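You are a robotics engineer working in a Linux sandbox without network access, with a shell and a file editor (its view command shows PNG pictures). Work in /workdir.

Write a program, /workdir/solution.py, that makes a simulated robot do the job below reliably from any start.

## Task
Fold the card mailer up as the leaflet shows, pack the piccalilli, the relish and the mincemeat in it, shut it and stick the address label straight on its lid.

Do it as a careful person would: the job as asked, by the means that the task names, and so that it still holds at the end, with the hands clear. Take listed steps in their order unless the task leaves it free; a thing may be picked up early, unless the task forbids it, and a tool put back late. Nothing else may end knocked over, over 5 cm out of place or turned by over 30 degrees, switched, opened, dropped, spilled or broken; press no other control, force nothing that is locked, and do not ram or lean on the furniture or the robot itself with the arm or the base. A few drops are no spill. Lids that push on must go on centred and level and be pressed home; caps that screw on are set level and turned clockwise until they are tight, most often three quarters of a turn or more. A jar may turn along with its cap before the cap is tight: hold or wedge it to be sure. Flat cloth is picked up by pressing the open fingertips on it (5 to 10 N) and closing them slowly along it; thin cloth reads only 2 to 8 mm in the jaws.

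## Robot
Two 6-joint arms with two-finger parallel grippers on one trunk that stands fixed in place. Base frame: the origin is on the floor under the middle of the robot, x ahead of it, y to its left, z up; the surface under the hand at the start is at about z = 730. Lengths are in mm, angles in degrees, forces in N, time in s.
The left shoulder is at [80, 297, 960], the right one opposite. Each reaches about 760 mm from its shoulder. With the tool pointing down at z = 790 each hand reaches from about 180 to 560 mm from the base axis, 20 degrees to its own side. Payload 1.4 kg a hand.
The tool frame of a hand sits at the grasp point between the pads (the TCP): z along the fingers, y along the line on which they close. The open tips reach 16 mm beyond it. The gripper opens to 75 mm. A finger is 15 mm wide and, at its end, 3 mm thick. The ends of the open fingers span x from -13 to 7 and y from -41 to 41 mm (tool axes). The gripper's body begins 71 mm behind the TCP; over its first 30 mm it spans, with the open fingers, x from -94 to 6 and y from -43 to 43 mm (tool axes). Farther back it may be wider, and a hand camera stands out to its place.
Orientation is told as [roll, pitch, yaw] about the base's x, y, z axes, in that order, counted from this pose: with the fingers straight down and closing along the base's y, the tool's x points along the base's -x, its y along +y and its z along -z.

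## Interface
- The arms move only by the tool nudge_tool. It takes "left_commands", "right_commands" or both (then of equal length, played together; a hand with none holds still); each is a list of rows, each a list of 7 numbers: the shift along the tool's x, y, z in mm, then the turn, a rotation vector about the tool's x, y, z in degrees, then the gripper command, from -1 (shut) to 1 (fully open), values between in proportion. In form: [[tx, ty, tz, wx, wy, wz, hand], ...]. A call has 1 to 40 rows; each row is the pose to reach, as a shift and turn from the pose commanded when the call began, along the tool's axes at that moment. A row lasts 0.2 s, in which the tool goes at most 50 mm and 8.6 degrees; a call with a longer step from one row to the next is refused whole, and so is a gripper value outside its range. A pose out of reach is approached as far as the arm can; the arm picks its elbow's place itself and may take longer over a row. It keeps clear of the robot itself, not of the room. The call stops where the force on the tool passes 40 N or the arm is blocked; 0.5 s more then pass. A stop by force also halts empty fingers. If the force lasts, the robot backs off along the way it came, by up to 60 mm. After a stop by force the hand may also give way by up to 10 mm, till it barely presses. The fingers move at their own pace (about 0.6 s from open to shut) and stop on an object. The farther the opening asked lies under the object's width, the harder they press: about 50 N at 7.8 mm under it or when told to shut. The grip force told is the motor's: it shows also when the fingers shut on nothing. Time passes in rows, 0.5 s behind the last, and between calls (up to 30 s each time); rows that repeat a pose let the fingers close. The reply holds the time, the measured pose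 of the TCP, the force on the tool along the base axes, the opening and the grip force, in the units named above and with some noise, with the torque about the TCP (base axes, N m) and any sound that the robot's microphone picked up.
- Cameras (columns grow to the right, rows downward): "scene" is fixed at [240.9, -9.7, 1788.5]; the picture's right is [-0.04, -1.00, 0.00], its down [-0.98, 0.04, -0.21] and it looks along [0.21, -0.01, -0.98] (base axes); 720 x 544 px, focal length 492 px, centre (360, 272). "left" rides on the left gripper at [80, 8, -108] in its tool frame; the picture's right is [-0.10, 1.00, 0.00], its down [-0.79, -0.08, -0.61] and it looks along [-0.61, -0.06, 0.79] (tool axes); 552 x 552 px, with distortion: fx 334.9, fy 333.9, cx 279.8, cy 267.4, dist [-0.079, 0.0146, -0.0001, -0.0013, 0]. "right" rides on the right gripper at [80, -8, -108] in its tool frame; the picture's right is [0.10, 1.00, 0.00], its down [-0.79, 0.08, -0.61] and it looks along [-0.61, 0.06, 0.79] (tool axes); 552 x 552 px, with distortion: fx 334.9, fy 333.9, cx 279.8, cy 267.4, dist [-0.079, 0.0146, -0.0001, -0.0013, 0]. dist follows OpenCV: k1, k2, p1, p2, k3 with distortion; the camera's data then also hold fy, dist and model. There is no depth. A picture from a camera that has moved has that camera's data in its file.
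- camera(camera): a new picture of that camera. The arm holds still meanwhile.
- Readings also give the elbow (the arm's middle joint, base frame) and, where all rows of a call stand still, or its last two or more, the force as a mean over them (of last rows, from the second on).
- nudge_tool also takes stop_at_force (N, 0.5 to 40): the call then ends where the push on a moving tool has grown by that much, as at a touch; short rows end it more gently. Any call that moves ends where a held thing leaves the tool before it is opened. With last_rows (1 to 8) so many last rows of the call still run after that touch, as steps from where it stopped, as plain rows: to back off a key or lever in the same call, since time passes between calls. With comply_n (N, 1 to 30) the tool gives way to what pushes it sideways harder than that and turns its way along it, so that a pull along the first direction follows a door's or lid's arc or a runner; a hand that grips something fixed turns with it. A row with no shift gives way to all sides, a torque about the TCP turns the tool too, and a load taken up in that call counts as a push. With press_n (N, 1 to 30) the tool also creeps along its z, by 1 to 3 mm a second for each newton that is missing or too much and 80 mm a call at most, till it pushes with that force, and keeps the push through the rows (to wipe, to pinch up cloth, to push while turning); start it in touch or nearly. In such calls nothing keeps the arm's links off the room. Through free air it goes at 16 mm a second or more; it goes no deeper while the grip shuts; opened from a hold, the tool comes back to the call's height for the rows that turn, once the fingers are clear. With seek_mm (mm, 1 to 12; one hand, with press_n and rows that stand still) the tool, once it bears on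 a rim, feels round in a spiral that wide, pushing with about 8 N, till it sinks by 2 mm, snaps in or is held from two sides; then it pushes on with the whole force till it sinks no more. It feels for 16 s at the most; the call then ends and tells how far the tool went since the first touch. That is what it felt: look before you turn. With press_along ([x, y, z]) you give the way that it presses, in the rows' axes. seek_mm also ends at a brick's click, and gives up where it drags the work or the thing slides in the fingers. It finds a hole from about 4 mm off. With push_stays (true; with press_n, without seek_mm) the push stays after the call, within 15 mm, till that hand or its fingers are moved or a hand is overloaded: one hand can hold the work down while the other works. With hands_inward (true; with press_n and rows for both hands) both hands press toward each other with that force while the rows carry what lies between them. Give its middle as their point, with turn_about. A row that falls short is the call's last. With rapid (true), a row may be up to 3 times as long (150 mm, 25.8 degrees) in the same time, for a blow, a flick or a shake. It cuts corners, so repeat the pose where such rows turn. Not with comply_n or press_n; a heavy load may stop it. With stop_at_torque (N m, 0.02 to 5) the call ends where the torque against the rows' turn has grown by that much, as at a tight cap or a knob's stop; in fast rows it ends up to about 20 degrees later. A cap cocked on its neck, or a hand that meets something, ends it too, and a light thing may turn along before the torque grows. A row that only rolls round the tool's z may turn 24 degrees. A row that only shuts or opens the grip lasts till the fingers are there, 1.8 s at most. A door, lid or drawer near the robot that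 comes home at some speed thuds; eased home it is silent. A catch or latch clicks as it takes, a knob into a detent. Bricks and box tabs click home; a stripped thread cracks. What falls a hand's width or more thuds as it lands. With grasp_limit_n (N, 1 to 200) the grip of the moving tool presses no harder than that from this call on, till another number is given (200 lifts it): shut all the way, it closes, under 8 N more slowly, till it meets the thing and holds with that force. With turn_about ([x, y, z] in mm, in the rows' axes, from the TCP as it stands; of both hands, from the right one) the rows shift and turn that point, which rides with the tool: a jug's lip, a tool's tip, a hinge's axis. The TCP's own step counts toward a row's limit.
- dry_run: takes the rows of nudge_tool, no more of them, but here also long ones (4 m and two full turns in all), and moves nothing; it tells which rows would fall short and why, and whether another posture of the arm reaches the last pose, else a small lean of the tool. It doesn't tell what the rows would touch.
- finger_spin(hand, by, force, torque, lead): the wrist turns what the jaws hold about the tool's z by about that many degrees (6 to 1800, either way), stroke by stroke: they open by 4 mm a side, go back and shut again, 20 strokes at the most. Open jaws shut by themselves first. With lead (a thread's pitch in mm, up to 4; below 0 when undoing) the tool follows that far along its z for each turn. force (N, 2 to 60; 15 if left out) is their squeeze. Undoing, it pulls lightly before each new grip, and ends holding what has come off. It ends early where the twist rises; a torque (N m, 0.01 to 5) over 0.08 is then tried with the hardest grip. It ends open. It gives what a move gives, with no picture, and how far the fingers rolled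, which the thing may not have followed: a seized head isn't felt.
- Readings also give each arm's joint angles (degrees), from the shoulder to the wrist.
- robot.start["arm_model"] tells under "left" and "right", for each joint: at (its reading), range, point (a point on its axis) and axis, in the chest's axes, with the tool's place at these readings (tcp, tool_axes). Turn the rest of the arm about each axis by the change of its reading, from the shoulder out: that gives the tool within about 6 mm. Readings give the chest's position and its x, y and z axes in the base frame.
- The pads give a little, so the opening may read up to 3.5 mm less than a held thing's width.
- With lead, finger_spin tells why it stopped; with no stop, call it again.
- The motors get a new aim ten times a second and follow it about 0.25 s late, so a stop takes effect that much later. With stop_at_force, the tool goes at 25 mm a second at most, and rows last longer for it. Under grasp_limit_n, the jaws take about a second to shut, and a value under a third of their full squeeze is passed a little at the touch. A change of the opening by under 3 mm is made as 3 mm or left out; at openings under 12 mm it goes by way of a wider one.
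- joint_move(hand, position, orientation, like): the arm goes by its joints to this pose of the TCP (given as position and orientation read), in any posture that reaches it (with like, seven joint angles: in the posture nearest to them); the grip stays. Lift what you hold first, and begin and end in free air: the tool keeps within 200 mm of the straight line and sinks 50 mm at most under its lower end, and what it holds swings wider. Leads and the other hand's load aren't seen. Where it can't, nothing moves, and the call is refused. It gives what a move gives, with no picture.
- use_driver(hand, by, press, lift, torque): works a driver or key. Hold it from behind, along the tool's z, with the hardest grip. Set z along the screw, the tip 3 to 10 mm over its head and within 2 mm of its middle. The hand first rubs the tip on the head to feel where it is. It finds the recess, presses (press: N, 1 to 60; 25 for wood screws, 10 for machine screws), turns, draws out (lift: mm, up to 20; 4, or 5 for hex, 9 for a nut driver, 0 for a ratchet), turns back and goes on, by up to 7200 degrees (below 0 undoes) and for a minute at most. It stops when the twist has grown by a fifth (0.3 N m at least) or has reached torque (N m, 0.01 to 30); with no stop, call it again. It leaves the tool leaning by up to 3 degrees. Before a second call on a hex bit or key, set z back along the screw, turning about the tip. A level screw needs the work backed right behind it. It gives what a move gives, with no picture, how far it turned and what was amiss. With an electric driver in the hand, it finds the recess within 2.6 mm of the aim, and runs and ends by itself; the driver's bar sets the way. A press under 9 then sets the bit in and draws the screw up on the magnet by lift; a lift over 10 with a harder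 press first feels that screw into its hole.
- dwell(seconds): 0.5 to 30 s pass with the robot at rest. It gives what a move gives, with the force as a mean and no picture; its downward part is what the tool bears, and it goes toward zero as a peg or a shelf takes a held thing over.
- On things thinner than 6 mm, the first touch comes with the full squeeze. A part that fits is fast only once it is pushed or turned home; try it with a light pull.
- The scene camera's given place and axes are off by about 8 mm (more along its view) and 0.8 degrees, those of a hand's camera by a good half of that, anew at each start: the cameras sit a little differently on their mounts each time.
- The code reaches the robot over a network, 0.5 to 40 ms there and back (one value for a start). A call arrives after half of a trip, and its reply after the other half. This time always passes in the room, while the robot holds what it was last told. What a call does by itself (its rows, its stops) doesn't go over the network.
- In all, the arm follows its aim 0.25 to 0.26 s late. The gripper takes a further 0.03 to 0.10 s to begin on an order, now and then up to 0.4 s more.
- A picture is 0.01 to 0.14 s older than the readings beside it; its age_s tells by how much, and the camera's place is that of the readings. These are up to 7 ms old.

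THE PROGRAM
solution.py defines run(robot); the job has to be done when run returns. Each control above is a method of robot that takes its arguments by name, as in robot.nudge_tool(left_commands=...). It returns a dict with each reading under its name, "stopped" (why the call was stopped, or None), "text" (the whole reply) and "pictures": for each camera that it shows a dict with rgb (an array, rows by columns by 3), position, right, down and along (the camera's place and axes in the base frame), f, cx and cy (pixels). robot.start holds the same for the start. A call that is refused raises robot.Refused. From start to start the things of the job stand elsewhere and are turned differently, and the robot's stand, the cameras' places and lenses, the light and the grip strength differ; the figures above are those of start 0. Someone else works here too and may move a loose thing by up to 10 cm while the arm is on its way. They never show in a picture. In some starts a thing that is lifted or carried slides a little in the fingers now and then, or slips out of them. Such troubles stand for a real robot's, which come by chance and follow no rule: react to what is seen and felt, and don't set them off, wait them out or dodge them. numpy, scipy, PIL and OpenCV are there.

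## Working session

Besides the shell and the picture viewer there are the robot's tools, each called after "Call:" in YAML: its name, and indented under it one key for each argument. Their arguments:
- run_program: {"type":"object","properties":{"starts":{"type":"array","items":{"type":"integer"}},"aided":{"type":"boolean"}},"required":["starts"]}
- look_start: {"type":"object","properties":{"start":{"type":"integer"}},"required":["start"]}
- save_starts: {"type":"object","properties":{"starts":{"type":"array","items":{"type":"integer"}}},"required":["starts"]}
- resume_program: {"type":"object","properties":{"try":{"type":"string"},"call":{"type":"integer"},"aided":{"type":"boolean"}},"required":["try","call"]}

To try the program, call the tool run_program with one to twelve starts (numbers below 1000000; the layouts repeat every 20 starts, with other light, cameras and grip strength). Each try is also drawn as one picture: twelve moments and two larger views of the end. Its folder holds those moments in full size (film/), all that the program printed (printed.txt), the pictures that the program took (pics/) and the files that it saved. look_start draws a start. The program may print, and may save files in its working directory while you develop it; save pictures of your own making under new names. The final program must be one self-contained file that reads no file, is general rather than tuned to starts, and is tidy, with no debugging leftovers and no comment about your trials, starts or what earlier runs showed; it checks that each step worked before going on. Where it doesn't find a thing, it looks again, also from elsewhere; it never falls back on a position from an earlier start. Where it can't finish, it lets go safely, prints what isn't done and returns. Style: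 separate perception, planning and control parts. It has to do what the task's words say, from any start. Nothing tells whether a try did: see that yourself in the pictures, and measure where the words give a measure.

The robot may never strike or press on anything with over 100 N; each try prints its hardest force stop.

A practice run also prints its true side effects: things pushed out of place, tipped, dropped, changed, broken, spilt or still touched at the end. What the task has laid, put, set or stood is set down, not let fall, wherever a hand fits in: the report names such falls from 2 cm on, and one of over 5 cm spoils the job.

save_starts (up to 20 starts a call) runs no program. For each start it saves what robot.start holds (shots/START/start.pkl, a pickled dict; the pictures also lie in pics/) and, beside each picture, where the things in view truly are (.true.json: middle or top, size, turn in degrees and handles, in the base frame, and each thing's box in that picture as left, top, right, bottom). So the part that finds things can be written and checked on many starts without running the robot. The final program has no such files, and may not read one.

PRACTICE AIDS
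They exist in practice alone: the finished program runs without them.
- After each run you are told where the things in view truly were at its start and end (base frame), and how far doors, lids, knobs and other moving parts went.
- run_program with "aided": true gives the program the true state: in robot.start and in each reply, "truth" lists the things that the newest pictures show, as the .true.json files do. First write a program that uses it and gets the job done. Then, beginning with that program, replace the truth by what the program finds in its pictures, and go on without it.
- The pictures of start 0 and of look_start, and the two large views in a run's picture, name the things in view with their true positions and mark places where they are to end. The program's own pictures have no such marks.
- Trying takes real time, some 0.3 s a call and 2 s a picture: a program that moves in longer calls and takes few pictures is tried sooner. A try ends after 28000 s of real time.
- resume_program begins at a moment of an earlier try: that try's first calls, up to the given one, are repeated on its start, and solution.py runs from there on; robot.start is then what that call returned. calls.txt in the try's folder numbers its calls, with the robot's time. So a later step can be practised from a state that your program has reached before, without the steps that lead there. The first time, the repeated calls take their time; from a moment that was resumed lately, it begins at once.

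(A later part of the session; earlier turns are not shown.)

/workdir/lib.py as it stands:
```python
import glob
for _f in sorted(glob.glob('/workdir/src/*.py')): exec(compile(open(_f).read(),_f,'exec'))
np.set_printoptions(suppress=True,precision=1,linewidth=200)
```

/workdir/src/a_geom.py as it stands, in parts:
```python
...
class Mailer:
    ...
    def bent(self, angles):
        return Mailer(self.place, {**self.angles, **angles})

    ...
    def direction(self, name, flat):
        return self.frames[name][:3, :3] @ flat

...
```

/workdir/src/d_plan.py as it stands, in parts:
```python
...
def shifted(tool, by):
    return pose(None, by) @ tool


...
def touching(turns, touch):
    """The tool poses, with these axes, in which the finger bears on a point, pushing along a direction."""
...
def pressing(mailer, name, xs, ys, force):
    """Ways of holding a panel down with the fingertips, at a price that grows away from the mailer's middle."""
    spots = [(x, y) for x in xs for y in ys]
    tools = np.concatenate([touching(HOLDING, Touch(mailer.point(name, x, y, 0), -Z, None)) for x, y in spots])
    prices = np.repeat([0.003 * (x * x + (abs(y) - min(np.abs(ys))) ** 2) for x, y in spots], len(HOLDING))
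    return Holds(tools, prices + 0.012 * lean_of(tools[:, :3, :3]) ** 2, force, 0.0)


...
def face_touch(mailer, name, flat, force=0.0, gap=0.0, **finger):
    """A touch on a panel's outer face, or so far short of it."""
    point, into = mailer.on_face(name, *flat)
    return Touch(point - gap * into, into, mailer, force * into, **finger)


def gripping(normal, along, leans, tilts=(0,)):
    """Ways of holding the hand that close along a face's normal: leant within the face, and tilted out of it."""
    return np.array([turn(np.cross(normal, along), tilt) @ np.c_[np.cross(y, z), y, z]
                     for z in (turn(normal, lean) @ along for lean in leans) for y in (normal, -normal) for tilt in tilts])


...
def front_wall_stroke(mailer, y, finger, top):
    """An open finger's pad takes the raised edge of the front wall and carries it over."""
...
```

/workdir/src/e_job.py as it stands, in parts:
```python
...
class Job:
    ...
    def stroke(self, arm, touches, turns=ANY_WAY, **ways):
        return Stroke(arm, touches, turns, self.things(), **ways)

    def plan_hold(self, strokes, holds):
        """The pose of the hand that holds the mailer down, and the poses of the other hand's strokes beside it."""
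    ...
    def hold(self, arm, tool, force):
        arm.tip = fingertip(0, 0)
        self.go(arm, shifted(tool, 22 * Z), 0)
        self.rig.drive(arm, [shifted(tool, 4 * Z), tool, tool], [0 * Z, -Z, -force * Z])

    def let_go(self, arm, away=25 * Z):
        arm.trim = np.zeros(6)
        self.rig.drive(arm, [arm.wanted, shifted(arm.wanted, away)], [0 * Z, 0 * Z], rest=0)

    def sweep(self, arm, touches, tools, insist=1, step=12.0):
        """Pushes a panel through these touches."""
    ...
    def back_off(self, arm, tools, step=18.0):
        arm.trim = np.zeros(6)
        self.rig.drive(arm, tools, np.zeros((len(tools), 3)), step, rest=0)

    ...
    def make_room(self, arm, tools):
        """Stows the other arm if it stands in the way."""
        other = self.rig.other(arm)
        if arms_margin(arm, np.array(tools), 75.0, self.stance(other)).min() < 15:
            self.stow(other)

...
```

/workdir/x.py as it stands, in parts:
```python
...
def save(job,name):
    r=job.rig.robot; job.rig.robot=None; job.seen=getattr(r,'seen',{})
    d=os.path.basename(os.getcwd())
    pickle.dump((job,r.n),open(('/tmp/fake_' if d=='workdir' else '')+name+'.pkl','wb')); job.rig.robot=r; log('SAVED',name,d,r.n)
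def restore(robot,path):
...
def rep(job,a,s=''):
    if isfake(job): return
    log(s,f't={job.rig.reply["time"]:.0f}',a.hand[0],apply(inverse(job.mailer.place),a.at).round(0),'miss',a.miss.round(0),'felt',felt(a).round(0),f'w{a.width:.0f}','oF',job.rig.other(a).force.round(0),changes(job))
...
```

```bash
cd /workdir && cat src/e_job.py x.py solution.py last.sh
```

```text
# ======================================================================
# The job
# ======================================================================

class Job:
    def __init__(self, robot):
        self.rig = Rig(robot)
        self.left, self.right = self.rig.left, self.rig.right
        self.box = None

    def park(self, *arms):
        self.rig.play({arm: by_joints(arm, arm.wanted, park_pose(arm)) for arm in arms})

    def survey(self):
        rig = self.rig
        self.park(self.left, self.right)
        scene = View(rig.robot.camera(camera="scene")["pictures"]["scene"])
        blank, _ = find_blank(scene, CARD_Z, (360, -60), 240, np.arange(-10, 10.1, 2))
        for arm in (self.left, self.right):
            views = []
            for tool in survey_poses(arm, blank):
                rig.travel(arm, tool)
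                views.append(rig.look(arm))
                arm.cal.add(views[-1], arm.q, arm.lead, blank)
            ends = [finger_tip(views, arm.cal.given_mount, end) for end in Calibration.FINGER_ENDS]
            if all(e is not None for e in ends):
                arm.cal.ends = (views[0], np.array(ends))
            self.park(arm)
        self.box = calibrate([self.left.cal, self.right.cal], blank)
        for arm in (self.left, self.right):
            arm.wanted = arm.pose

    # ------------------------------------------------------------------ moving and holding

    def stance(self, arm):
        return Stance(arm, arm.straining(arm.wanted, arm.push), arm.opening)

    def go(self, arm, goal, width):
        path = plan_route(arm, goal, width, Room([self.mailer], self.things()), self.stance(self.rig.other(arm)))
        arm.opening, arm.trim = width, np.zeros(6)
        self.rig.play({arm: path}, rest=1)

    def stow(self, arm):
        self.go(arm, park_pose(arm), arm.opening)

    def stroke(self, arm, touches, turns=ANY_WAY, **ways):
        return Stroke(arm, touches, turns, self.things(), **ways)

    def plan_hold(self, strokes, holds):
        """The pose of the hand that holds the mailer down, and the poses of the other hand's strokes beside it."""
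        holder = self.rig.other(strokes[0].arm)
        holder.tip = fingertip(0, 0)
        room = Room([touch.mailer for stroke in strokes for touch in stroke.touches], self.things())
        best = (np.inf, None, None)
        for hold, cost in holding_poses(holder, holds, room):
            if cost < best[0]:
                stance = Stance(holder, holder.straining(hold, -holds.force * Z), holds.width)
                paths, costs = zip(*(stroke.best(stance) for stroke in strokes))
                best = min(best, (cost + sum(costs), hold, paths), key=lambda plan: plan[0])
        if best[1] is None:
            raise Trouble("there is no room for both hands at the mailer")
        self.note("hold", holder, best[0], [best[1]])
        for path in best[2]:
            self.note("push", strokes[0].arm, 0, path)
        return best[1:]

    def hold(self, arm, tool, force):
        arm.tip = fingertip(0, 0)
        self.go(arm, shifted(tool, 22 * Z), 0)
        self.rig.drive(arm, [shifted(tool, 4 * Z), tool, tool], [0 * Z, -Z, -force * Z])

    def let_go(self, arm, away=25 * Z):
        arm.trim = np.zeros(6)
        self.rig.drive(arm, [arm.wanted, shifted(arm.wanted, away)], [0 * Z, 0 * Z], rest=0)

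    def sweep(self, arm, touches, tools, insist=1, step=12.0):
        """Pushes a panel through these touches."""
        arm.tip = fingertip(touches[-1].width, touches[-1].finger, touches[-1].depth)
        self.rig.drive(arm, tools, [t.push for t in touches], step)
        for _ in range(insist):
            if np.linalg.norm(arm.miss) > 2.5:
                arm.insist()
                self.rig.drive(arm, [arm.wanted], [arm.push])
        self.report(arm, "sweep")

    def back_off(self, arm, tools, step=18.0):
        arm.trim = np.zeros(6)
        self.rig.drive(arm, tools, np.zeros((len(tools), 3)), step, rest=0)

    # ------------------------------------------------------------------ folding the tray

    def raise_front_edge(self):
        """Pinches the flat front wall between its edge and the floor, and rolls the hand to lift the edge."""
        rig, arm, place = self.rig, self.right, self.mailer.place

        def tool(roll, x, z):
            axes = turn(Y, roll) @ tool_axes(90)
            return place @ pose(axes, vec(x, -35, z) - axes @ arm.tip)

        arm.tip = fingertip(75, -1)
        self.go(arm, tool(-2.5, -33, 25), 75)
        rig.move(arm, tool(-2.5, -33, 7), step=8)
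        rig.settle(arm)
        rig.drive(arm, [tool(-2.5, -33, 0), tool(-3, -33, 0)], [0 * Z, -14 * Z], step=3)
        arm.tip = fingertip(67, -1)
        rig.move(arm, tool(-3, -35, 0), width=67, push=-26 * Z)
        arm.tip = fingertip(65, -1)
        rig.move(arm, tool(-3, -37, 0), width=52, push=-26 * Z, grasp_limit_n=17, rest=5)
        arm.tip = fingertip(arm.width, -1)
        rig.drive(arm, [tool(26, -37, 0)], [-26 * Z], swing=2)
        rig.move(arm, tool(26, -35, 0), width=75, push=-14 * Z, grasp_limit_n=200)
        self.let_go(arm)

    def fold_front_wall(self):
        arm, holder, mailer = self.right, self.left, self.mailer
        touches = front_wall_stroke(mailer, -42, 1, 131)
        turns = gripping(mailer.direction("base", X), -Z, range(-32, 33, 8), (-5, -9))
        hold, (tools,) = self.plan_hold([self.stroke(arm, touches, turns, upright=0.008, turning=10)],
                                        pressing(mailer, "base", (2, 12), (25, 40, 55), 28))
        self.go(arm, shifted(tools[0], 25 * Z), 70)
        self.hold(holder, hold, 28)
        self.sweep(arm, touches[:1], tools[:1], 0, 8)
        self.sweep(arm, touches[1:2], tools[1:2], 0, 6)
        self.sweep(arm, touches[2:], tools[2:], 1, 6)
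        self.back_off(arm, tools[-2:5:-1] + [shifted(tools[6], 40 * Z)])
        self.let_go(holder)

    def raise_lid(self):
        """One hand presses the raised front edge down, which tips the lid up; the other goes under the lid."""
        rig, arm, holder, mailer = self.rig, self.right, self.left, self.mailer
        low, high = (tipped(mailer, angle).bent({"front wall": angle}) for angle in (5, mailer.angles["front wall"]))
        touches = [lid_touch(low, -1, 10, 0, (28, 3)), lid_touch(low, -1, 12, 0, (0, 3))]
        touches += back_wall_stroke(mailer, -1, (15, 30, 48, 66, 88))
        hold, (tools,) = self.plan_hold([self.stroke(arm, touches, turning=30)],
                                        pressing(mailer, "base", (-15, 5, 25), (0, 25, 50), 24))
        press, _ = holding_poses(holder, pressing(high, "front wall", (-90,), (30,), 8), Room([high], self.things()), 1)[0]
        self.go(arm, shifted(tools[0], 12 * Z), 60)
        self.hold(holder, press, 8)
        self.sweep(arm, touches[:2], tools[:2], 0, 8)
        self.let_go(holder)
        self.mailer = tipped(mailer, 5)
        self.hold(holder, hold, 24)
        self.sweep(arm, touches[2:], tools[2:], 0)
        self.back_off(arm, tools[-2:2:-1] + [tools[3] @ pose(None, -50 * Z)])
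        self.let_go(holder)
        self.mailer = mailer

    def fold_back_wall(self):
        arm, holder, mailer = self.right, self.left, self.mailer
        touches = back_wall_stroke(mailer, -1, np.linspace(mailer.angles["back wall"] - 14, 134, 7))
        hold, (tools,) = self.plan_hold([self.stroke(arm, touches, turning=30)],
                                        pressing(mailer, "left outer wall", (-20, 0), (135, 160, 180), 28))
        self.go(arm, tools[0] @ pose(None, -50 * Z), 60)
        self.hold(holder, hold, 28)
        self.sweep(arm, touches[:4], tools[:4], 0)
        self.sweep(arm, touches[4:], tools[4:], 0)
        self.back_off(arm, tools[-2:1:-1] + [tools[2] @ pose(None, -55 * Z)])
        self.let_go(holder)

    def make_room(self, arm, tools):
        """Stows the other arm if it stands in the way."""
        other = self.rig.other(arm)
        if arms_margin(arm, np.array(tools), 75.0, self.stance(other)).min() < 15:
            self.stow(other)

    def release(self, arm, width, back):
        self.rig.grip(arm, width, rows=1, grasp_limit_n=200)
        self.back_off(arm, [arm.wanted @ pose(None, -back * Z)])

    def fold_ears(self, side):
        arm = self.rig.arms[side]
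        holder, mailer = self.rig.other(arm), self.mailer
        strokes = [ear_stroke(mailer, side, end, 158) for end in ("front", "back")]
        holds = pressing(mailer, "base", (-20, 0, 20), holder.side * vec(0, 25, 50), 16)
        hold, paths = self.plan_hold([self.stroke(arm, touches) for touches in strokes], holds)
        self.make_room(arm, paths[0][:1])
        self.go(arm, paths[0][0] @ pose(None, -50 * Z), 44)
        self.hold(holder, hold, 16)
        for end, touches, tools in zip(("front", "back"), strokes, paths):
            self.go(arm, tools[0] @ pose(None, -50 * Z), 44)
            self.sweep(arm, touches[:1], tools[:1], 0, 12)
            self.sweep(arm, touches[1:5], tools[1:5], 0, 9)
            self.sweep(arm, touches[5:], tools[5:], 1, 9)
            self.back_off(arm, tools[-2:3:-1] + [tools[4] @ pose(None, -50 * Z)])
            self.report(arm, "off")
            self.mailer = self.mailer.bent({f"{side} {end} ear": 85})
        self.let_go(holder)

    def take_wall(self, arm, tool):
        """Grips the front wall, which sets it upright."""
        mailer = self.mailer
        arm.tip = fingertip(0, 0)
        astride = shifted(tool, mailer.direction("base", -X) * 24 * math.cos(math.radians(mailer.angles["front wall"])))
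        self.go(arm, astride @ pose(None, -55 * Z), 56)
        self.rig.drive(arm, [astride], [0 * Z])
        self.rig.move(arm, tool, width=20, step=4)
        self.rig.grip(arm, 0, grasp_limit_n=32)
        self.mailer = mailer.bent({"front wall": 90})
        self.report(arm, "took")

    def carry(self, arm, place, force=0.0):
        """Moves the mailer, which this hand holds, to a place."""
        self.rig.drive(arm, [place @ inverse(self.mailer.place) @ arm.wanted], [-force * Z], step=8, swing=2)
        self.mailer = self.mailer.moved(place)
        self.report(arm, "carry")

    def fold_side_wall(self, side):
        arm = self.rig.arms[side]
        rig, holder, mailer = self.rig, self.rig.other(arm), self.mailer.bent({"front wall": 90})
        raising, rolling = (side_touches(mailer, side, -20, steps) for steps in (RAISE_SIDE, ROLL_SIDE))
        turns = gripping(mailer.direction("base", Y), -Z, range(-40, 41, 5), range(-56, 57, 4))
        hold, (first, second) = self.plan_hold([self.stroke(arm, t, turns, turning=22) for t in (raising, rolling)],
                                               by_front_wall(mailer, holder.side * vec(24, 36, 48), 6))
        self.make_room(holder, [hold])
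        self.take_wall(holder, hold)
        self.carry(holder, heeled(mailer, side, 8.5).place)
        self.go(arm, first[0] @ pose(None, -55 * Z), 0)
        self.sweep(arm, raising[:2], first[:2], 0)
        self.carry(holder, mailer.place, 4)
        self.sweep(arm, raising[2:], first[2:])
        self.back_off(arm, first[-2:1:-1] + second[:1])
        self.report(arm, "back")
        self.checkpoint("back")
        for touch, tool in zip(rolling, second):
            arm.opening = touch.width
            self.sweep(arm, [touch], [tool], 0, 8)
        rig.move(arm, shifted(arm.wanted, mailer.direction("base", arm.side * 2 * Y)), width=0, rest=4)
        self.report(arm, "squeeze")
        self.release(arm, 30, 50)
        rig.move(holder, holder.wanted)
        self.release(holder, 30, 50)
# helpers for experiments only
import sys; sys.path.insert(0,'/workdir')
from lib import *
import pickle, json, builtins, os, time
FAKE=False
def truth(r):
    return {t['name'].replace('card mailer ','').replace('card mailer','M'):t for t in r.get('truth',[])}
KEYS=['time','_position','_orientation','_ft_force','_moment','_width','_grip_force','_joint','_elbow','chest','joints allow','mean force','stops so far']
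def extra(r): return ' | '.join(l for l in r['text'].split('\n') if not any(k in l.split(':')[0] for k in KEYS))
def log(*a):
    if os.getcwd()=='/workdir': return builtins.print(*a)
    with open('log.txt','a') as f: builtins.print(*a,file=f)
class Tap:
    """counts calls so that a saved state can be resumed"""
    def __init__(s,robot,n=0): s._r=robot; s.n=n; s.start=robot.start; s.Refused=robot.Refused; s.seen=truth(robot.start)
    def __getattr__(s,k):
        f=getattr(s._r,k)
        def g(**kw):
            r=f(**kw); s.n+=1; s.seen.update(truth(r))
            if r.get('stopped') or (k=='nudge_tool' and extra(r)): log('   call',s.n,k,extra(r)[:230])
            return r
        return g
def save(job,name):
    r=job.rig.robot; job.rig.robot=None; job.seen=getattr(r,'seen',{})
    d=os.path.basename(os.getcwd())
    pickle.dump((job,r.n),open(('/tmp/fake_' if d=='workdir' else '')+name+'.pkl','wb')); job.rig.robot=r; log('SAVED',name,d,r.n)
def restore(robot,path):
    job,n=pickle.load(open('/workdir/runs/'+path+'.pkl' if path[0]!='/' else path,'rb'))
    if robot is None:
        job.rig.robot=Fake(n); job.rig.robot.seen=getattr(job,'seen',{}); Rig.send=fake_send
    else:
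        job.rig.robot=Tap(robot,n); job.rig.note(robot.start); job.rig.robot.seen={**getattr(job,'seen',{}),**job.rig.robot.seen}
    for a in job.rig.arms.values():
        a.kin.screws=screws(a.kin.points,a.kin.axes)
        for k,v in dict(unsure=False,tip=vec(0,0,16),push=np.zeros(3),opening=37.5*(getattr(a,'grip',1)+1)).items():
            if not hasattr(a,k): setattr(a,k,v)
    if not hasattr(job,'mailer'): job.mailer=Mailer(job.box); job.home=job.box
    return job
class Fake:
    def __init__(s,n): s.n=n; s.t=0
    def camera(s,camera): return {}
def fake_send(self,commands,**o):
    rows=max(len(c) for c in commands.values()); self.robot.t+=rows*.2+.5; self.robot.n+=1
    for a,c in commands.items():
        g=min(platform_gap(t,a.opening) for t in c)
        if g<3: log('   PLATFORM gap',a.hand,round(g))
        b=self.other(a); g=arms_margin(a,np.array(c),a.opening,Stance(b,b.told[None],b.opening)).min()
        if g<-10: log('   ARMS',a.hand,round(g),self.robot.n)
        a.told=c[-1]; a.q=a.cal.motor_angles(a.cal.solve(a.wanted),a.lead); a.width=a.opening
    self.reply={**self.reply,'time':round(self.robot.t,1),'truth':[],'stopped':None}
    return None
def isfake(job): return isinstance(job.rig.robot,Fake)
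def state(r):
    T=truth(r); m=T.get('M')
    ab=lambda n:''.join(w[0] for w in n.split()) if n!='lid' else 'lid'
    return (f"M{[int(v) for v in m['centre']]} y{m['yaw']:.0f} t{m['tilt']:.0f} " if m else '')+' '.join(f"{ab(n)}={t['now']:.0f}" for n,t in sorted(T.items()) if 'now' in t and abs(t['now'])>1.4)
def at(R,p,pt=(0,0,16)): return pose(R,np.asarray(p,float)-R@np.asarray(pt,float))
def scene(job,s=''):
    r=job.rig.robot.camera(camera='scene'); log('scene',s,state(r)); return r
def felt(a):
    tool,points,axes=a.kin.chain(a.links)
    J=np.cross(axes,apply(tool,a.tip)-points)/1000
    lag=a.lag; eff=a.STIFFNESS*(lag-a.FRICTION*a.way); s=a.STIFFNESS*a.FRICTION
    return np.linalg.lstsq(J/s[:,None],eff/s,rcond=None)[0]
def rep(job,a,s=''):
    if isfake(job): return
    log(s,f't={job.rig.reply["time"]:.0f}',a.hand[0],apply(inverse(job.mailer.place),a.at).round(0),'miss',a.miss.round(0),'felt',felt(a).round(0),f'w{a.width:.0f}','oF',job.rig.other(a).force.round(0),changes(job))
def describe(t):
    z=t[:3,2]; lean=float(lean_of(t[:3,:3])); tw=math.degrees(math.atan2(z[1],z[0]))
    R=turn(np.cross(heading(tw),Z),lean).T@t[:3,:3]@TOOL_DOWN if lean>.1 else t[:3,:3]@TOOL_DOWN
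    return f"{yaw_of(R):.0f}/{lean:.0f}/{tw if lean>.1 else 0:.0f}"
def _note(self,what,arm,cost,tools):
    d=[describe(t) for t in tools]; log('  ',what,arm.hand[0],f'{cost:.0f}',' '.join(x for i,x in enumerate(d) if i==0 or x!=d[i-1]))
Job.note=_note
def _things(self):
    out=[Block(self.home,(107,228),(-395,-277),(-3,73)).edges(12),Block(self.home,(290,330),(-230,230),(-3,250)).edges(20)]
    for n in ('piccalilli','relish','mincemeat'):
        t=self.rig.robot.seen.get(n)
        if t: out.append(np.array([vec(*t['centre'])+21*heading(h)+z*Z for h in range(0,360,30) for z in (0,19)]+[vec(*t['centre'])+19*Z]))
    return np.vstack(out)
def _observe(self,guess=None):
    """truth-based stand-in for vision"""
    self.mailer=self.mailer.bent(guess or {})
    if isfake(self): return
    r=self.rig.robot.camera(camera='scene'); T={**truth(self.rig.reply),**truth(r)}; m=T.get('M'); place=self.mailer.place
    if m:
        ax=[math.degrees(math.atan2(*(np.array(T[n]['axis'][1::-1])*s))) -90 for n,s in(('front wall',1),('back wall',-1)) if n in T]
        place=flat_pose(m['centre'][0],m['centre'][1],np.mean(ax) if ax else m['yaw']+90,CARD_Z)
    self.mailer=Mailer(place,{**self.mailer.angles,**{n:t['now'] for n,t in T.items() if n in PANELS and 'now' in t}})
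    log('observe',f'{yaw_of(place):.1f}',state({'truth':list(T.values())}))
if not hasattr(Job,'things'): Job.things=_things
if not hasattr(Job,'observe'): Job.observe=_observe
Job.report=lambda self,arm,s: rep(self,arm,s)
if not hasattr(Job,'work_place'): Job.work_place=lambda self: self.mailer.place
def why(job,a,t,turns=None,n=6):
    turns=ANY_WAY if turns is None else turns
    c=t.liking(turns) if t.liking else np.zeros(len(turns)); ok=np.isfinite(c); tools=touching(turns,t)[ok]
    q=a.cal.solve(tools); sl=a.kin.slack(q); room=Room([t.mailer],job.things()); cloud=room.cloud; f,r=margins(a,tools,t.width,room)
    print(t.point,'liked',ok.sum(),'reach',(sl>4).sum(),'room',((sl>4)&(r>-8)).sum())
    for i in np.argsort(-np.minimum(2*(sl-4),r+8))[:n]:
        T=tools[i:i+1]; b=a.kin.forearm(T)
        print('  ',describe(tools[i]),'slack',round(sl[i]),q[i].round(0),'fing',round(f[i]),'rest',round(r[i]),'plat',round(platform_gap(tools[i],t.width)),'platball',round((PLATFORM.distance(b)-Kinematics.RADII).min()),'body',hand_gaps(T,t.width,cloud)[1].round(0),'ball',ball_gaps(b,cloud).round(0))
Job.checkpoint=lambda self,n: save(self,n)

_last={}
def changes(job):
    w=state(job.rig.reply).replace(', ',',').split(); out=[]
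    for t in w:
        k=t.split('=')[0] if '=' in t else t[0]
        if _last.get(k)!=t: out.append(t)
        _last[k]=t
    return ' '.join(out)
import sys; sys.path.insert(0,'/workdir')
from x import *
def run(robot):
    job=self=restore(robot,'035_start2/b'); rig=job.rig
    job.right.unsure=robot is not None
    arm,holder,m=job.right,job.left,job.mailer
    def T(a,f,gap=0):
        b=m.bent({'front wall':a}); return face_touch(b,'front wall',(-90,-40),f,gap,liking=tip_first(0,b.direction('front wall',Z),most=0.5))
    touches=[T(73,0,16),T(90,2),T(110,4),T(135,6),T(150,8),T(160,12),T(170,20)]
    hold,(tools,)=self.plan_hold([self.stroke(arm,touches)],pressing(m,'left outer wall',(-20,0),(135,160),20))
    self.go(arm,tools[0]@pose(None,-35*Z),0); self.hold(holder,hold,20)
    self.sweep(arm,touches[:1],tools[:1],0)
    for n,dw in ((4,0),(4,8),(5,0),(6,0),(7,0)):
        self.sweep(arm,touches[1:n],tools[1:n],0)
        if dw and robot: rig.robot.dwell(seconds=dw)
        self.back_off(arm,tools[n-2::-1]); rep(job,arm,'  rest')
    self.back_off(arm,[tools[0]@pose(None,-50*Z)]); self.let_go(holder); job.observe(); save(job,'b')
if __name__=='__main__': run(None)
cd /workdir; d=$(ls -d runs/* | tail -1); echo $d; cat $d/log.txt
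```

```bash
cd /workdir && sed -n 100,200p src/d_plan.py
```

```text
def spread(tools, width):
    return hand_points(width) @ tools[:, :3, :3].transpose(0, 2, 1) + tools[:, None, :3, 3]


def arms_margin(arm, tools, width, other):
    """For each tool pose, by how much the arm clears the other arm."""
    balls, points, found = arm.kin.forearm(tools), spread(tools, width), []
    for theirs, hand in zip(other.arm.kin.forearm(other.tools), spread(other.tools, other.width)):
        tips, body = hand_gaps(tools, width, hand)
        found += [tips - 6, body - 15, ball_gaps(balls, hand) - 21, ball_gaps(theirs[None], points) - 21,
                  ball_gaps(balls, theirs, Kinematics.RADII) - 22]
    return np.min(found, 0)


class Room:
    """What a hand has to keep clear of: the mailer in one or more shapes, and points on other things."""

    def __init__(self, mailers, things):
        cloud = np.vstack([mailer.cloud() for mailer in mailers] + [things])
        self.cloud = cloud[np.unique(np.round(cloud / 6), axis=0, return_index=True)[1]]
        self.sheets = list({(name, frame.round(1).tobytes()): (PANELS[name], inverse(frame))
                            for mailer in mailers for name, frame in mailer.frames.items()}.values())

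    def pierced(self, tools, width):
        """For each tool pose, whether a finger's shank goes through the card."""
        lines = np.array([[(x0, side * (width / 2 + 2), 6), (x1, side * (width / 2 + 6), -70)]
                          for side in (-1, 1) for x0, x1 in ((4, 2), (-7, -50))])
        found = np.zeros((len(tools), len(lines)), bool)
        for panel, back in self.sheets:
            local = back @ tools
            a, b = np.einsum("nij,lkj->knli", local[:, :3, :3], lines) + local[:, None, :3, 3] + Z * THICK / 2
            through = a[..., 2] * b[..., 2] < 0
            a, b = a[through], b[through]
            found[through] |= panel.covers(a + (b - a) * a[:, 2:] / (a - b)[:, 2:])
        return found.any(1)


def margins(arm, tools, width, room, other=None):
    """For each tool pose, by how much the fingers, and the rest of the arm, clear all things."""
    depths, points, balls = hand_points(width)[:, 2], spread(tools, width), arm.kin.forearm(tools)
    above = points[..., 2] - BOARD_Z - room_wanted(depths)
    fingers, body = hand_gaps(tools, width, room.cloud)
    fingers = np.minimum(fingers, above[:, depths > -60].min(1)) - 8 * room.pierced(tools, width)
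    rest = [body - 12, above[:, depths <= -60].min(1), PLATFORM.distance(points).min(1) - 8,
            (PLATFORM.distance(balls) - Kinematics.RADII).min(1) - 14, ball_gaps(balls, room.cloud[::5]) - 16]
    if other is not None:
        rest.append(arms_margin(arm, tools, width, other))
    return np.array([fingers, np.min(rest, 0)])


def nearness(margin):
    return np.where(margin < -8, np.inf, 0.1 * np.maximum(10 - margin, 0) ** 2)


def strain(arm, tools, width, room, push=0 * Z):
    """What speaks against each tool pose: nearness to things and to the joints' limits."""
    slack = arm.kin.slack(arm.cal.solve(tools))
    cost = np.where(slack < 4, np.inf, 0.05 * np.maximum(20 - slack, 0) ** 2)
    able = np.flatnonzero(np.isfinite(cost))
    for part in np.array_split(able, len(able) // 100 + 1) if len(able) else ():
        fingers, rest = margins(arm, tools[part], width, room)
        rest = np.minimum(rest, PLATFORM.distance(spread(arm.straining(tools[part], push)[1], width)).min(1) - 12)
        cost[part] += 1.5 * np.maximum(-fingers, 0) ** 2 + nearness(rest)
    return cost


def shifted(tool, by):
    return pose(None, by) @ tool


def postures(spins, leans, headings):
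    """All these ways of holding the hand."""
    return np.array([tool_axes(spin, lean, toward) for spin in spins for lean in leans
                     for toward in (headings if lean else headings[:1])])


def lean_of(turns):
    return np.degrees(np.arccos(np.clip(-turns[..., 2, 2], -1, 1)))


def fingertip(width, finger, depth=0.0):
    """The middle of one finger (1 or -1), or of both together (0), so far back from its end, in the tool's frame."""
    return vec(0, finger * (width / 2 + 1.6), 16 - depth)


Stance = namedtuple("Stance", "arm tools width")
Touch = namedtuple("Touch", "point into mailer push width finger depth liking", defaults=(0 * Z, 0.0, 0, 0.0, None))


def tip_first(finger, into, beyond=0 * Z, most=0.0):
    """A liking for postures in which a finger meets a face with its end: its shank leans away from the face, or out
    beyond its edge."""
    def cost(turns):
        dx, dy, dz = (into @ turns).T
        back = np.maximum(finger * dy, 0) if finger else np.abs(dy)
        bulge = 0.39 * np.maximum(-dx, 0) + 0.23 * back - dz + 0.3 * np.minimum(turns[:, :, 2] @ beyond, 0)
        return np.where(bulge <= most, 50 * np.maximum(bulge + 0.15 - most, 0) ** 2, np.inf)
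    return cost
```

```bash
cd /workdir && cat src/b_see.py; cat lib.py dev.py sh.py
```

```text
# ======================================================================
# Perception
# ======================================================================

class View:
    """A picture with its lens and the place of its camera."""

    def __init__(self, data):
        self.rgb = np.asarray(data["rgb"])
        self.f = vec(data["f"], data.get("fy", data["f"]))
        self.centre = vec(data["cx"], data["cy"]) - 0.5
        self.dist = np.array(data.get("dist", np.zeros(5)), float)
        axes = np.array([data["right"], data["down"], data["along"]], float).T
        self.given = pose(Rotation.from_matrix(axes).as_matrix(), data["position"])
        self.pose = self.given
        self.image = cv2.GaussianBlur(self.rgb.astype(np.float32), (0, 0), 0.7)

    def project(self, points, camera=None):
        """Pixels of points in the room; those out of sight come far outside the picture."""
        p = apply(inverse(self.pose if camera is None else camera), points)
        depth = np.maximum(p[..., 2], 1e-3)
        x, y = p[..., 0] / depth, p[..., 1] / depth
        r2 = np.minimum(x * x + y * y, 4.0)
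        k1, k2, p1, p2, k3 = self.dist
        gain = 1 + r2 * (k1 + r2 * (k2 + r2 * k3))
        u = x * gain + 2 * p1 * x * y + p2 * (r2 + 2 * x * x)
        v = y * gain + p1 * (r2 + 2 * y * y) + 2 * p2 * x * y
        pixels = np.stack([u, v], -1) * self.f + self.centre
        return np.where((p[..., 2:] > 15) & (r2[..., None] < 4), pixels, -1e4)

    def rays(self, pixels):
        lens = np.array([[self.f[0], 0, self.centre[0]], [0, self.f[1], self.centre[1]], [0, 0, 1]])
        flat = cv2.undistortPoints(np.asarray(pixels, float).reshape(-1, 1, 2), lens, self.dist)[:, 0]
        return np.c_[flat, np.ones(len(flat))] @ self.pose[:3, :3].T

    def on_level(self, pixels, z):
        rays = self.rays(pixels)
        return self.pose[:3, 3] + rays * ((z - self.pose[2, 3]) / rays[:, 2:])

    def inside(self, pixels, margin=2):
        h, w = self.rgb.shape[:2]
        return np.all((pixels >= margin) & (pixels <= vec(w - 1, h - 1) - margin), -1)

    def sample(self, pixels, image=None):
        p = np.asarray(pixels, np.float32)
        grid = p.reshape(-1, 1, 2) if p.ndim == 2 else p
        out = cv2.remap(self.image if image is None else image, grid[..., 0].copy(), grid[..., 1].copy(),
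                        cv2.INTER_LINEAR)
        return out[:, 0] if p.ndim == 2 else out


def is_green(rgb):
    r, g, b = np.moveaxis(rgb + 4.0, -1, 0)
    return (g > 1.12 * r) & (g > 1.0 * b) & (g > 22)


def is_card(rgb):
    r, g, b = np.moveaxis(rgb + 4.0, -1, 0)
    return (r > 1.0 * g) & (r < 1.5 * g) & (g > 1.08 * b) & (g < 2.0 * b) & (r > 100)


BLANK = mirrored([(-93.7, 0.1), (-95, 5), (-98.8, 8.9), (-104, 10.3), (-104, 88), (-102, 88.1), (-100.5, 109.3),
                  (-86.1, 134.3), (-58.3, 134.3), (-52.9, 130), (-52.7, 143.8), (-48.9, 143.9), (-45.7, 200.7),
                  (-9.5, 200.7), (-9, 203.6), (9, 203.6), (9.5, 200.7), (45.7, 200.7), (48.9, 143.9), (52.7, 143.8),
                  (52.9, 130), (58.3, 134.3), (86.1, 134.3), (100.5, 109.3), (102, 87.4), (108.1, 86.9),
                  (111.4, 93.8), (117.3, 101.2), (126.4, 109.3), (137.3, 116.6), (148.5, 122.9), (181.4, 122.9),
                  (196.4, 80.5), (202, 80), (202, 74.7), (227.9, 74.7), (235.8, 73.2), (243.1, 68.4),
                  (248.1, 61.2), (249.7, 52.4)])


def find_blank(view, z, centre, reach, yaws, cell=3.0):
    """The flat blank's pose on the level z, by matching its shape; and the share of it that agrees."""
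    half = int((reach + 290) / cell)
    steps = np.arange(-half, half + 1) * cell
    gx, gy = np.meshgrid(centre[0] + steps, centre[1] + steps, indexing="ij")
    colours = view.sample(view.project(np.stack([gx, gy, np.full_like(gx, z)], -1)))
    card, green = is_card(colours).astype(np.float32), is_green(colours).astype(np.float32)
    size = int(290 / cell)
    best = (-np.inf, None)
    for yaw in yaws:
        shape = np.zeros((2 * size + 1, 2 * size + 1), np.uint8)
        corners = (BLANK @ turn(Z, yaw)[:2, :2].T / cell + size)[:, ::-1]
        cv2.fillPoly(shape, [np.round(corners * 16).astype(np.int32)], 1, shift=4)
        disc = cv2.getStructuringElement(cv2.MORPH_ELLIPSE, (11, 11))
        rim = (cv2.dilate(shape, disc) - shape).astype(np.float32)
        hem = (shape - cv2.erode(shape, disc)).astype(np.float32)
        score = (cv2.matchTemplate(green, rim - shape, cv2.TM_CCORR)
                 + cv2.matchTemplate(card, hem - rim, cv2.TM_CCORR)) / (rim.sum() + hem.sum())
        i, j = np.unravel_index(score.argmax(), score.shape)
        if score[i, j] > best[0]:
            best = (score[i, j], flat_pose(gx[i + size, j + size], gy[i + size, j + size], yaw, z))
    return best[1], best[0]


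def card_edges(view, points, tangents, outward, camera, reach):
    """Where card meets the green board near these model points: (indices, pixels, normals)."""
    pixels = view.project(points, camera)
    along = view.project(points + 0.5 * tangents, camera) - pixels
    normals = along[:, ::-1] * (1, -1) / np.maximum(np.linalg.norm(along, axis=1), 1e-9)[:, None]
    normals *= np.sign(np.sum(normals * (view.project(points + 0.5 * outward, camera) - pixels), 1))[:, None]
    steps = np.arange(-reach - 6, reach + 6.1, 0.5)
    lines = pixels[:, None] + steps[None, :, None] * normals[:, None]
    colours = view.sample(lines)
    red = colours[..., 0]
    drop = red[:, 10:-14] - red[:, 14:-10]
    good = is_card(colours[:, 6:-18]) & is_green(colours[:, 24:]) & view.inside(lines[:, 12:-12], 6)
    merit = np.where(good, drop * (1 - 0.3 * np.abs(steps[12:-12]) / reach), 0)
    merit[:, [0, -1]] = 0
    at = merit.argmax(1)
    rows = np.flatnonzero((merit.max(1) > 12) & (at > 0))
    at = at[rows]
    a, b, c = drop[rows, at - 1], drop[rows, at], drop[rows, at + 1]
    peak = (b >= a) & (b >= c)
    offset = steps[12:-12][at] + 0.25 * (a - c) / np.minimum(a - 2 * b + c, -1e-6)
    rows = rows[peak]
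    return rows, pixels[rows] + offset[peak, None] * normals[rows], normals[rows]


def fit_camera_to_blank(view, blank, camera):
    """The camera's pose that lays the blank's outline on the picture, with the edges used."""
    flat, direction = along_outline(BLANK, 4.0, 6.0)
    points = apply(blank, lift(flat))
    tangents = lift(direction) @ blank[:3, :3].T
    outward = np.cross(Z, tangents)
    for reach in (22, 12, 6, 3):
        rows, pixels, normals = card_edges(view, points, tangents, outward, camera, reach)
        if len(rows) < 40:
            return None

        def misfit(x):
            off = np.sum((view.project(points[rows], camera @ twist(x)) - pixels) * normals, 1)
            return np.r_[off, x[:3] / 60, x[3:] / 12]

        fit = least_squares(misfit, np.zeros(6), loss="soft_l1", f_scale=reach / 8)
        camera = camera @ twist(fit.x)
    return camera, points[rows], pixels, normals, fit.fun[:-6]


def finger_tip(views, mount, guess):
    """The pixel of an open finger's end, from pictures in which card or board lies behind it."""
    view = views[0]
    centre = view.project(guess, mount)
    ahead = unit(centre - view.project(guess - 12 * Z, mount))
    across = ahead[::-1] * (1, -1)
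    steps = np.arange(-30, 30.1, 0.25)
    grid = centre + steps[:, None, None] * ahead + steps[None, :, None] * across
    found = []
    for view in views:
        colours = view.sample(grid)
        behind = np.median(colours[-40:].reshape(-1, 3), 0)
        finger = ~(is_card(colours) | is_green(colours))
        if finger[-40:].mean() > 0.03 or not 0.1 < finger[:40].mean() < 0.8:
            continue
        _, parts = cv2.connectedComponents(cv2.morphologyEx(finger.astype(np.uint8), cv2.MORPH_OPEN, np.ones((9, 9))))
        part = parts == np.bincount(parts[:20].ravel())[1:].argmax() + 1 if parts[:20].any() else None
        if part is None:
            continue
        end = np.flatnonzero(part.any(1))[-1]
        if not 40 < end < len(steps) - 40 or part[end - 20:end].sum(1).max() > 48:
            continue
        middle = int(np.nonzero(part[end - 14:end - 4])[1].mean())
        line = colours[end - 20:end + 24, middle - 2:middle + 3].mean(1)
        inner, outer = line[:6].mean(0), line[-6:].mean(0)
        if np.linalg.norm(inner - outer) < 25:
            continue
        reach = ((line - outer) @ (inner - outer)).sum() / np.sum((inner - outer) ** 2)
        band = colours[end - 14:end - 4, max(middle - 28, 0):middle + 29].mean(0)
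        weight = np.linalg.norm(band - outer, axis=1) > 0.5 * np.linalg.norm(inner - outer)
        side = steps[max(middle - 28, 0) + np.flatnonzero(weight)].mean()
        found.append(centre + (steps[end - 20] + 0.25 * reach) * ahead + side * across)
    return np.median(found, 0) if found else None


class Calibration:
    """Where a hand truly is, given its joints' readings and the side on which their play lies."""

    GIVE = vec(0.065, 0.065, 0.065, 0.52, 0.52, 0.52)
    PRIOR = np.r_[[0] * 12, GIVE, -0.18, -0.06, -0.04, -0.08, -0.1, -0.15, [0] * 6]
    SPREAD = np.r_[[3.5] * 3, [0.4] * 3, [2.0] * 6, 0.5 * GIVE, [0.08] * 6, [6.0] * 3, [0.8] * 3]
    PIVOT = pose(None, (350, 0, 780))
    FINGER_ENDS = (vec(4.5, -38.5, 16.5), vec(4.5, 38.5, 16.5))

    def __init__(self, kin, mount):
        self.kin, self.given_mount = kin, mount
        self.sightings, self.ends = [], None
        self.set(self.PRIOR)

    def set(self, x):
        self.x = x
        self.mount = self.given_mount @ twist(x[:6])
        self.offset, self.sag, self.play = x[6:12], x[12:18], x[18:24]
        self.stand = self.PIVOT @ twist(x[24:]) @ inverse(self.PIVOT)

    def link_angles(self, q, lead, weight=None):
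        return q + self.offset + self.sag * (self.kin.weight(q) if weight is None else weight) + self.play * lead

    def motor_angles(self, q, lead):
        return q - self.offset - self.sag * self.kin.weight(q) - self.play * lead

    def tool(self, links):
        return self.stand @ self.kin.forward(links)

    def solve(self, tool):
        return self.kin.solve(inverse(self.stand) @ tool)

    def add(self, view, q, lead, blank):
        """Takes in a picture of the flat blank; tells whether the blank was found in it."""
        seen, score = find_blank(view, blank[2, 3], blank[:2, 3], 70, np.arange(-10, 10.1, 2.5) + yaw_of(blank))
        fit = fit_camera_to_blank(view, np.eye(4), inverse(seen) @ view.pose) if score > 0.15 else None
        if fit is None or len(fit[1]) < 70 or np.std(fit[4]) > 0.45:
            return False
        camera, points, pixels, normals, misfit = fit
        slopes = np.array([np.sum((view.project(points, camera @ twist(step)) - pixels) * normals, 1) - misfit
                           for step in 0.01 * np.eye(6)]).T / 0.01
        doubt = np.linalg.inv(slopes.T @ slopes * 375 / len(points)) + np.diag([0.09] * 3 + [0.0025] * 3)
        self.sightings.append((q, lead, self.kin.weight(q), inverse(camera), np.linalg.cholesky(np.linalg.inv(doubt)).T))
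        return True

    def misfit(self, x, blank):
        self.set(x)
        back = inverse(blank)
        parts = [scale @ untwist(seen @ back @ self.tool(self.link_angles(q, lead, weight)) @ self.mount)
                 for q, lead, weight, seen, scale in self.sightings]
        if self.ends is not None:
            view, pixels = self.ends
            parts.append((view.project(np.array(self.FINGER_ENDS), self.mount) - pixels).ravel() / 0.25)
        return np.concatenate(parts + [(x - self.PRIOR) / self.SPREAD])


def yaw_of(t):
    return math.degrees(math.atan2(t[1, 0], t[0, 0]))


def calibrate(calibrations, blank):
    """Fits the hands' calibrations to their sightings; returns the blank's pose that goes with them."""
    size = len(Calibration.PRIOR)

    def placed(x):
        return blank @ flat_pose(*x[:3])

    def misfit(x):
        return np.concatenate([x[:3] / (20, 20, 2)] + [c.misfit(x[3 + i * size:3 + (i + 1) * size], placed(x))
                                                       for i, c in enumerate(calibrations)])

    x = least_squares(misfit, np.r_[0, 0, 0, np.concatenate([c.x for c in calibrations])], max_nfev=8).x
    x = least_squares(misfit, x, loss="soft_l1", f_scale=1.5, max_nfev=12).x
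    misfit(x)
    return placed(x)
import glob
for _f in sorted(glob.glob('/workdir/src/*.py')): exec(compile(open(_f).read(),_f,'exec'))
np.set_printoptions(suppress=True,precision=1,linewidth=200)
import json,pickle,numpy as np,cv2
from PIL import Image
from scipy.spatial.transform import Rotation as Rot
np.set_printoptions(suppress=True,precision=2,linewidth=200)
def load(p):
    d=json.load(open(p+'.json')); d={k:(np.array(v) if isinstance(v,list) else v) for k,v in d.items()}
    d['rgb']=np.array(Image.open(p+'.png').convert('RGB')); return d
def KD(d): return np.array([[d['f'],0,d['cx']],[0,d.get('fy',d['f']),d['cy']],[0,0,1.]]),np.array(d.get('dist',np.zeros(5)),float)
def sheet(paths,out,cols=3,size=None):
    ims=[Image.open(p).convert('RGB') if isinstance(p,str) else Image.fromarray(p) for p in paths]
    if size: ims=[i.resize((size,int(size*i.height/i.width)),Image.LANCZOS) for i in ims]
    w=max(i.width for i in ims);h=max(i.height for i in ims)
    W=Image.new('RGB',(w*min(cols,len(ims)),h*((len(ims)+cols-1)//cols)))
    for j,i in enumerate(ims): W.paste(i,((j%cols)*w,(j//cols)*h))
    W.save(out)
import sys,glob
from dev import *
d=sorted(glob.glob('runs/*'))[-1] if len(sys.argv)<4 else sys.argv[3]
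sheet(sorted(glob.glob(d+'/'+sys.argv[1]))[:12],'v/s.png',3,int(sys.argv[2]) if len(sys.argv)>2 else 420)
```

View /workdir/start0/pics/000_scene.png

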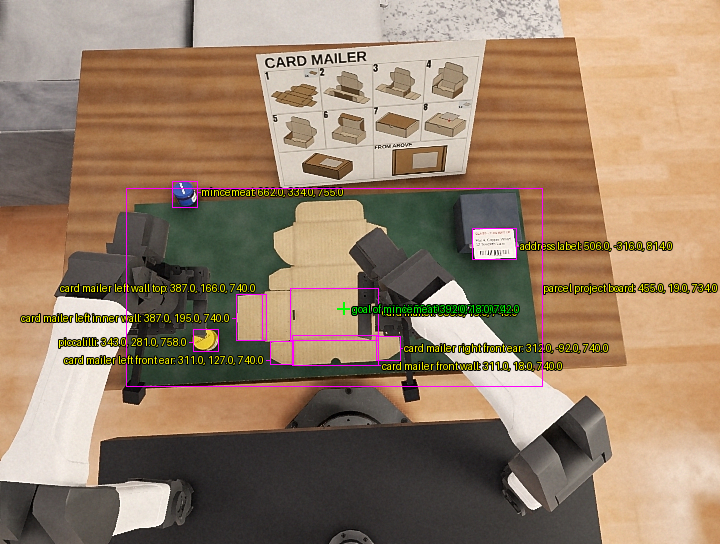

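View /workdir/v/leaf.png

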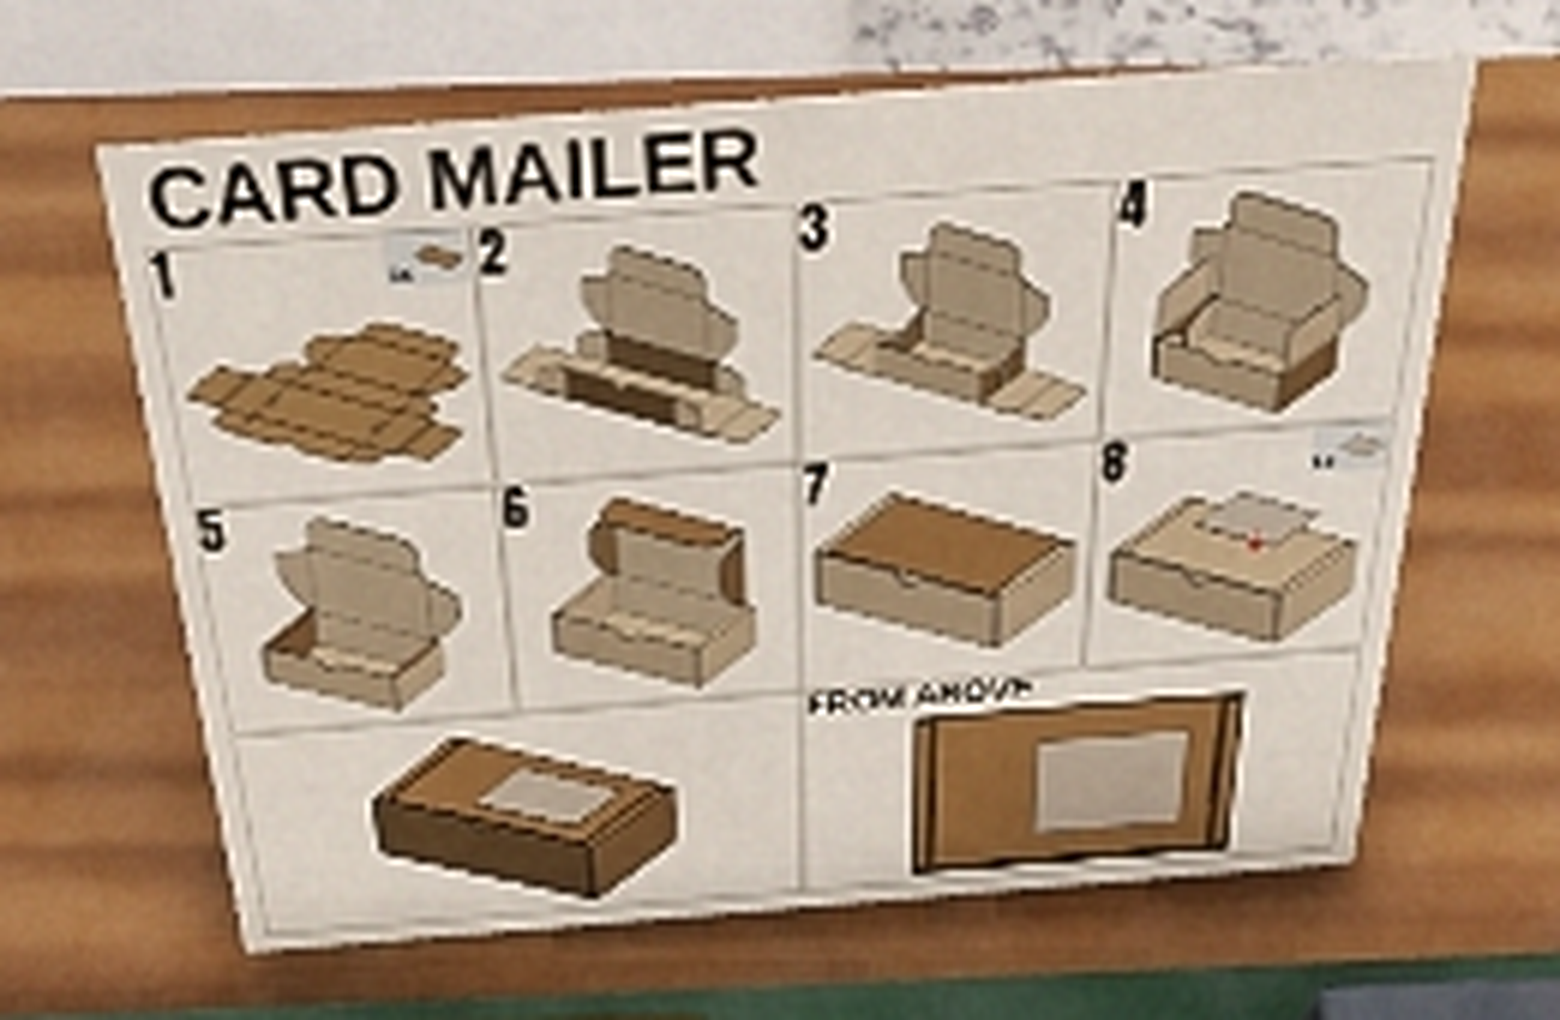

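```bash
cd /workdir && cat > solution.py <<'EOF'
import sys; sys.path.insert(0,'/workdir')
from x import *
def run(robot):
    job=self=restore(robot,'035_start2/l'); rig=job.rig
    arm, holder, mailer = self.right, self.left, self.mailer
    touches = front_wall_stroke(mailer, -42, 1, 131)
    n=len(touches)
    hand=dict(width=40.0,finger=1,liking=touches[-1].liking)
    for a,f in ((141,8),(150,9),(158,11),(166,14),(172,20),(178,28)):
        t=face_touch(mailer.bent({'front wall':a}),'front wall',(-88,-42),f,**hand)
        touches.append(t._replace(push=-f*Z))
    turns = gripping(mailer.direction("base", X), -Z, range(-32, 33, 8), (-5, -9))
    hold, (tools,) = self.plan_hold([self.stroke(arm, touches[:n], turns, upright=0.008, turning=10)],
                                    pressing(mailer, "base", (2, 12), (25, 40, 55), 28))
    tools+= [touching(tools[-1][None,:3,:3],t)[0] for t in touches[n:]]
    self.make_room(arm,tools[:1])
    self.go(arm, shifted(tools[0], 25 * Z), 70)
    self.hold(holder, hold, 28)
    self.sweep(arm, touches[:1], tools[:1], 0, 8)
    self.sweep(arm, touches[1:2], tools[1:2], 0, 6)
    self.sweep(arm, touches[2:n], tools[2:n], 0, 6)
    self.let_go(holder,50*Z+15*Y); rep(job,arm,'holder off')
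    for t,tool in zip(touches[n:],tools[n:]):
        arm.opening=t.width
        self.sweep(arm,[t],[tool],0,4)
    self.back_off(arm, tools[-2:n-1:-1] + [shifted(tools[n], 45 * Z-25*X)]); rep(job,arm,'rest')
    job.observe(); save(job,'f')
if __name__=='__main__': run(None)
EOF
python solution.py
```

```text
   hold l 16 0/30/-90
   push r 0 91/5/1 91/9/59
SAVED f workdir 102
```

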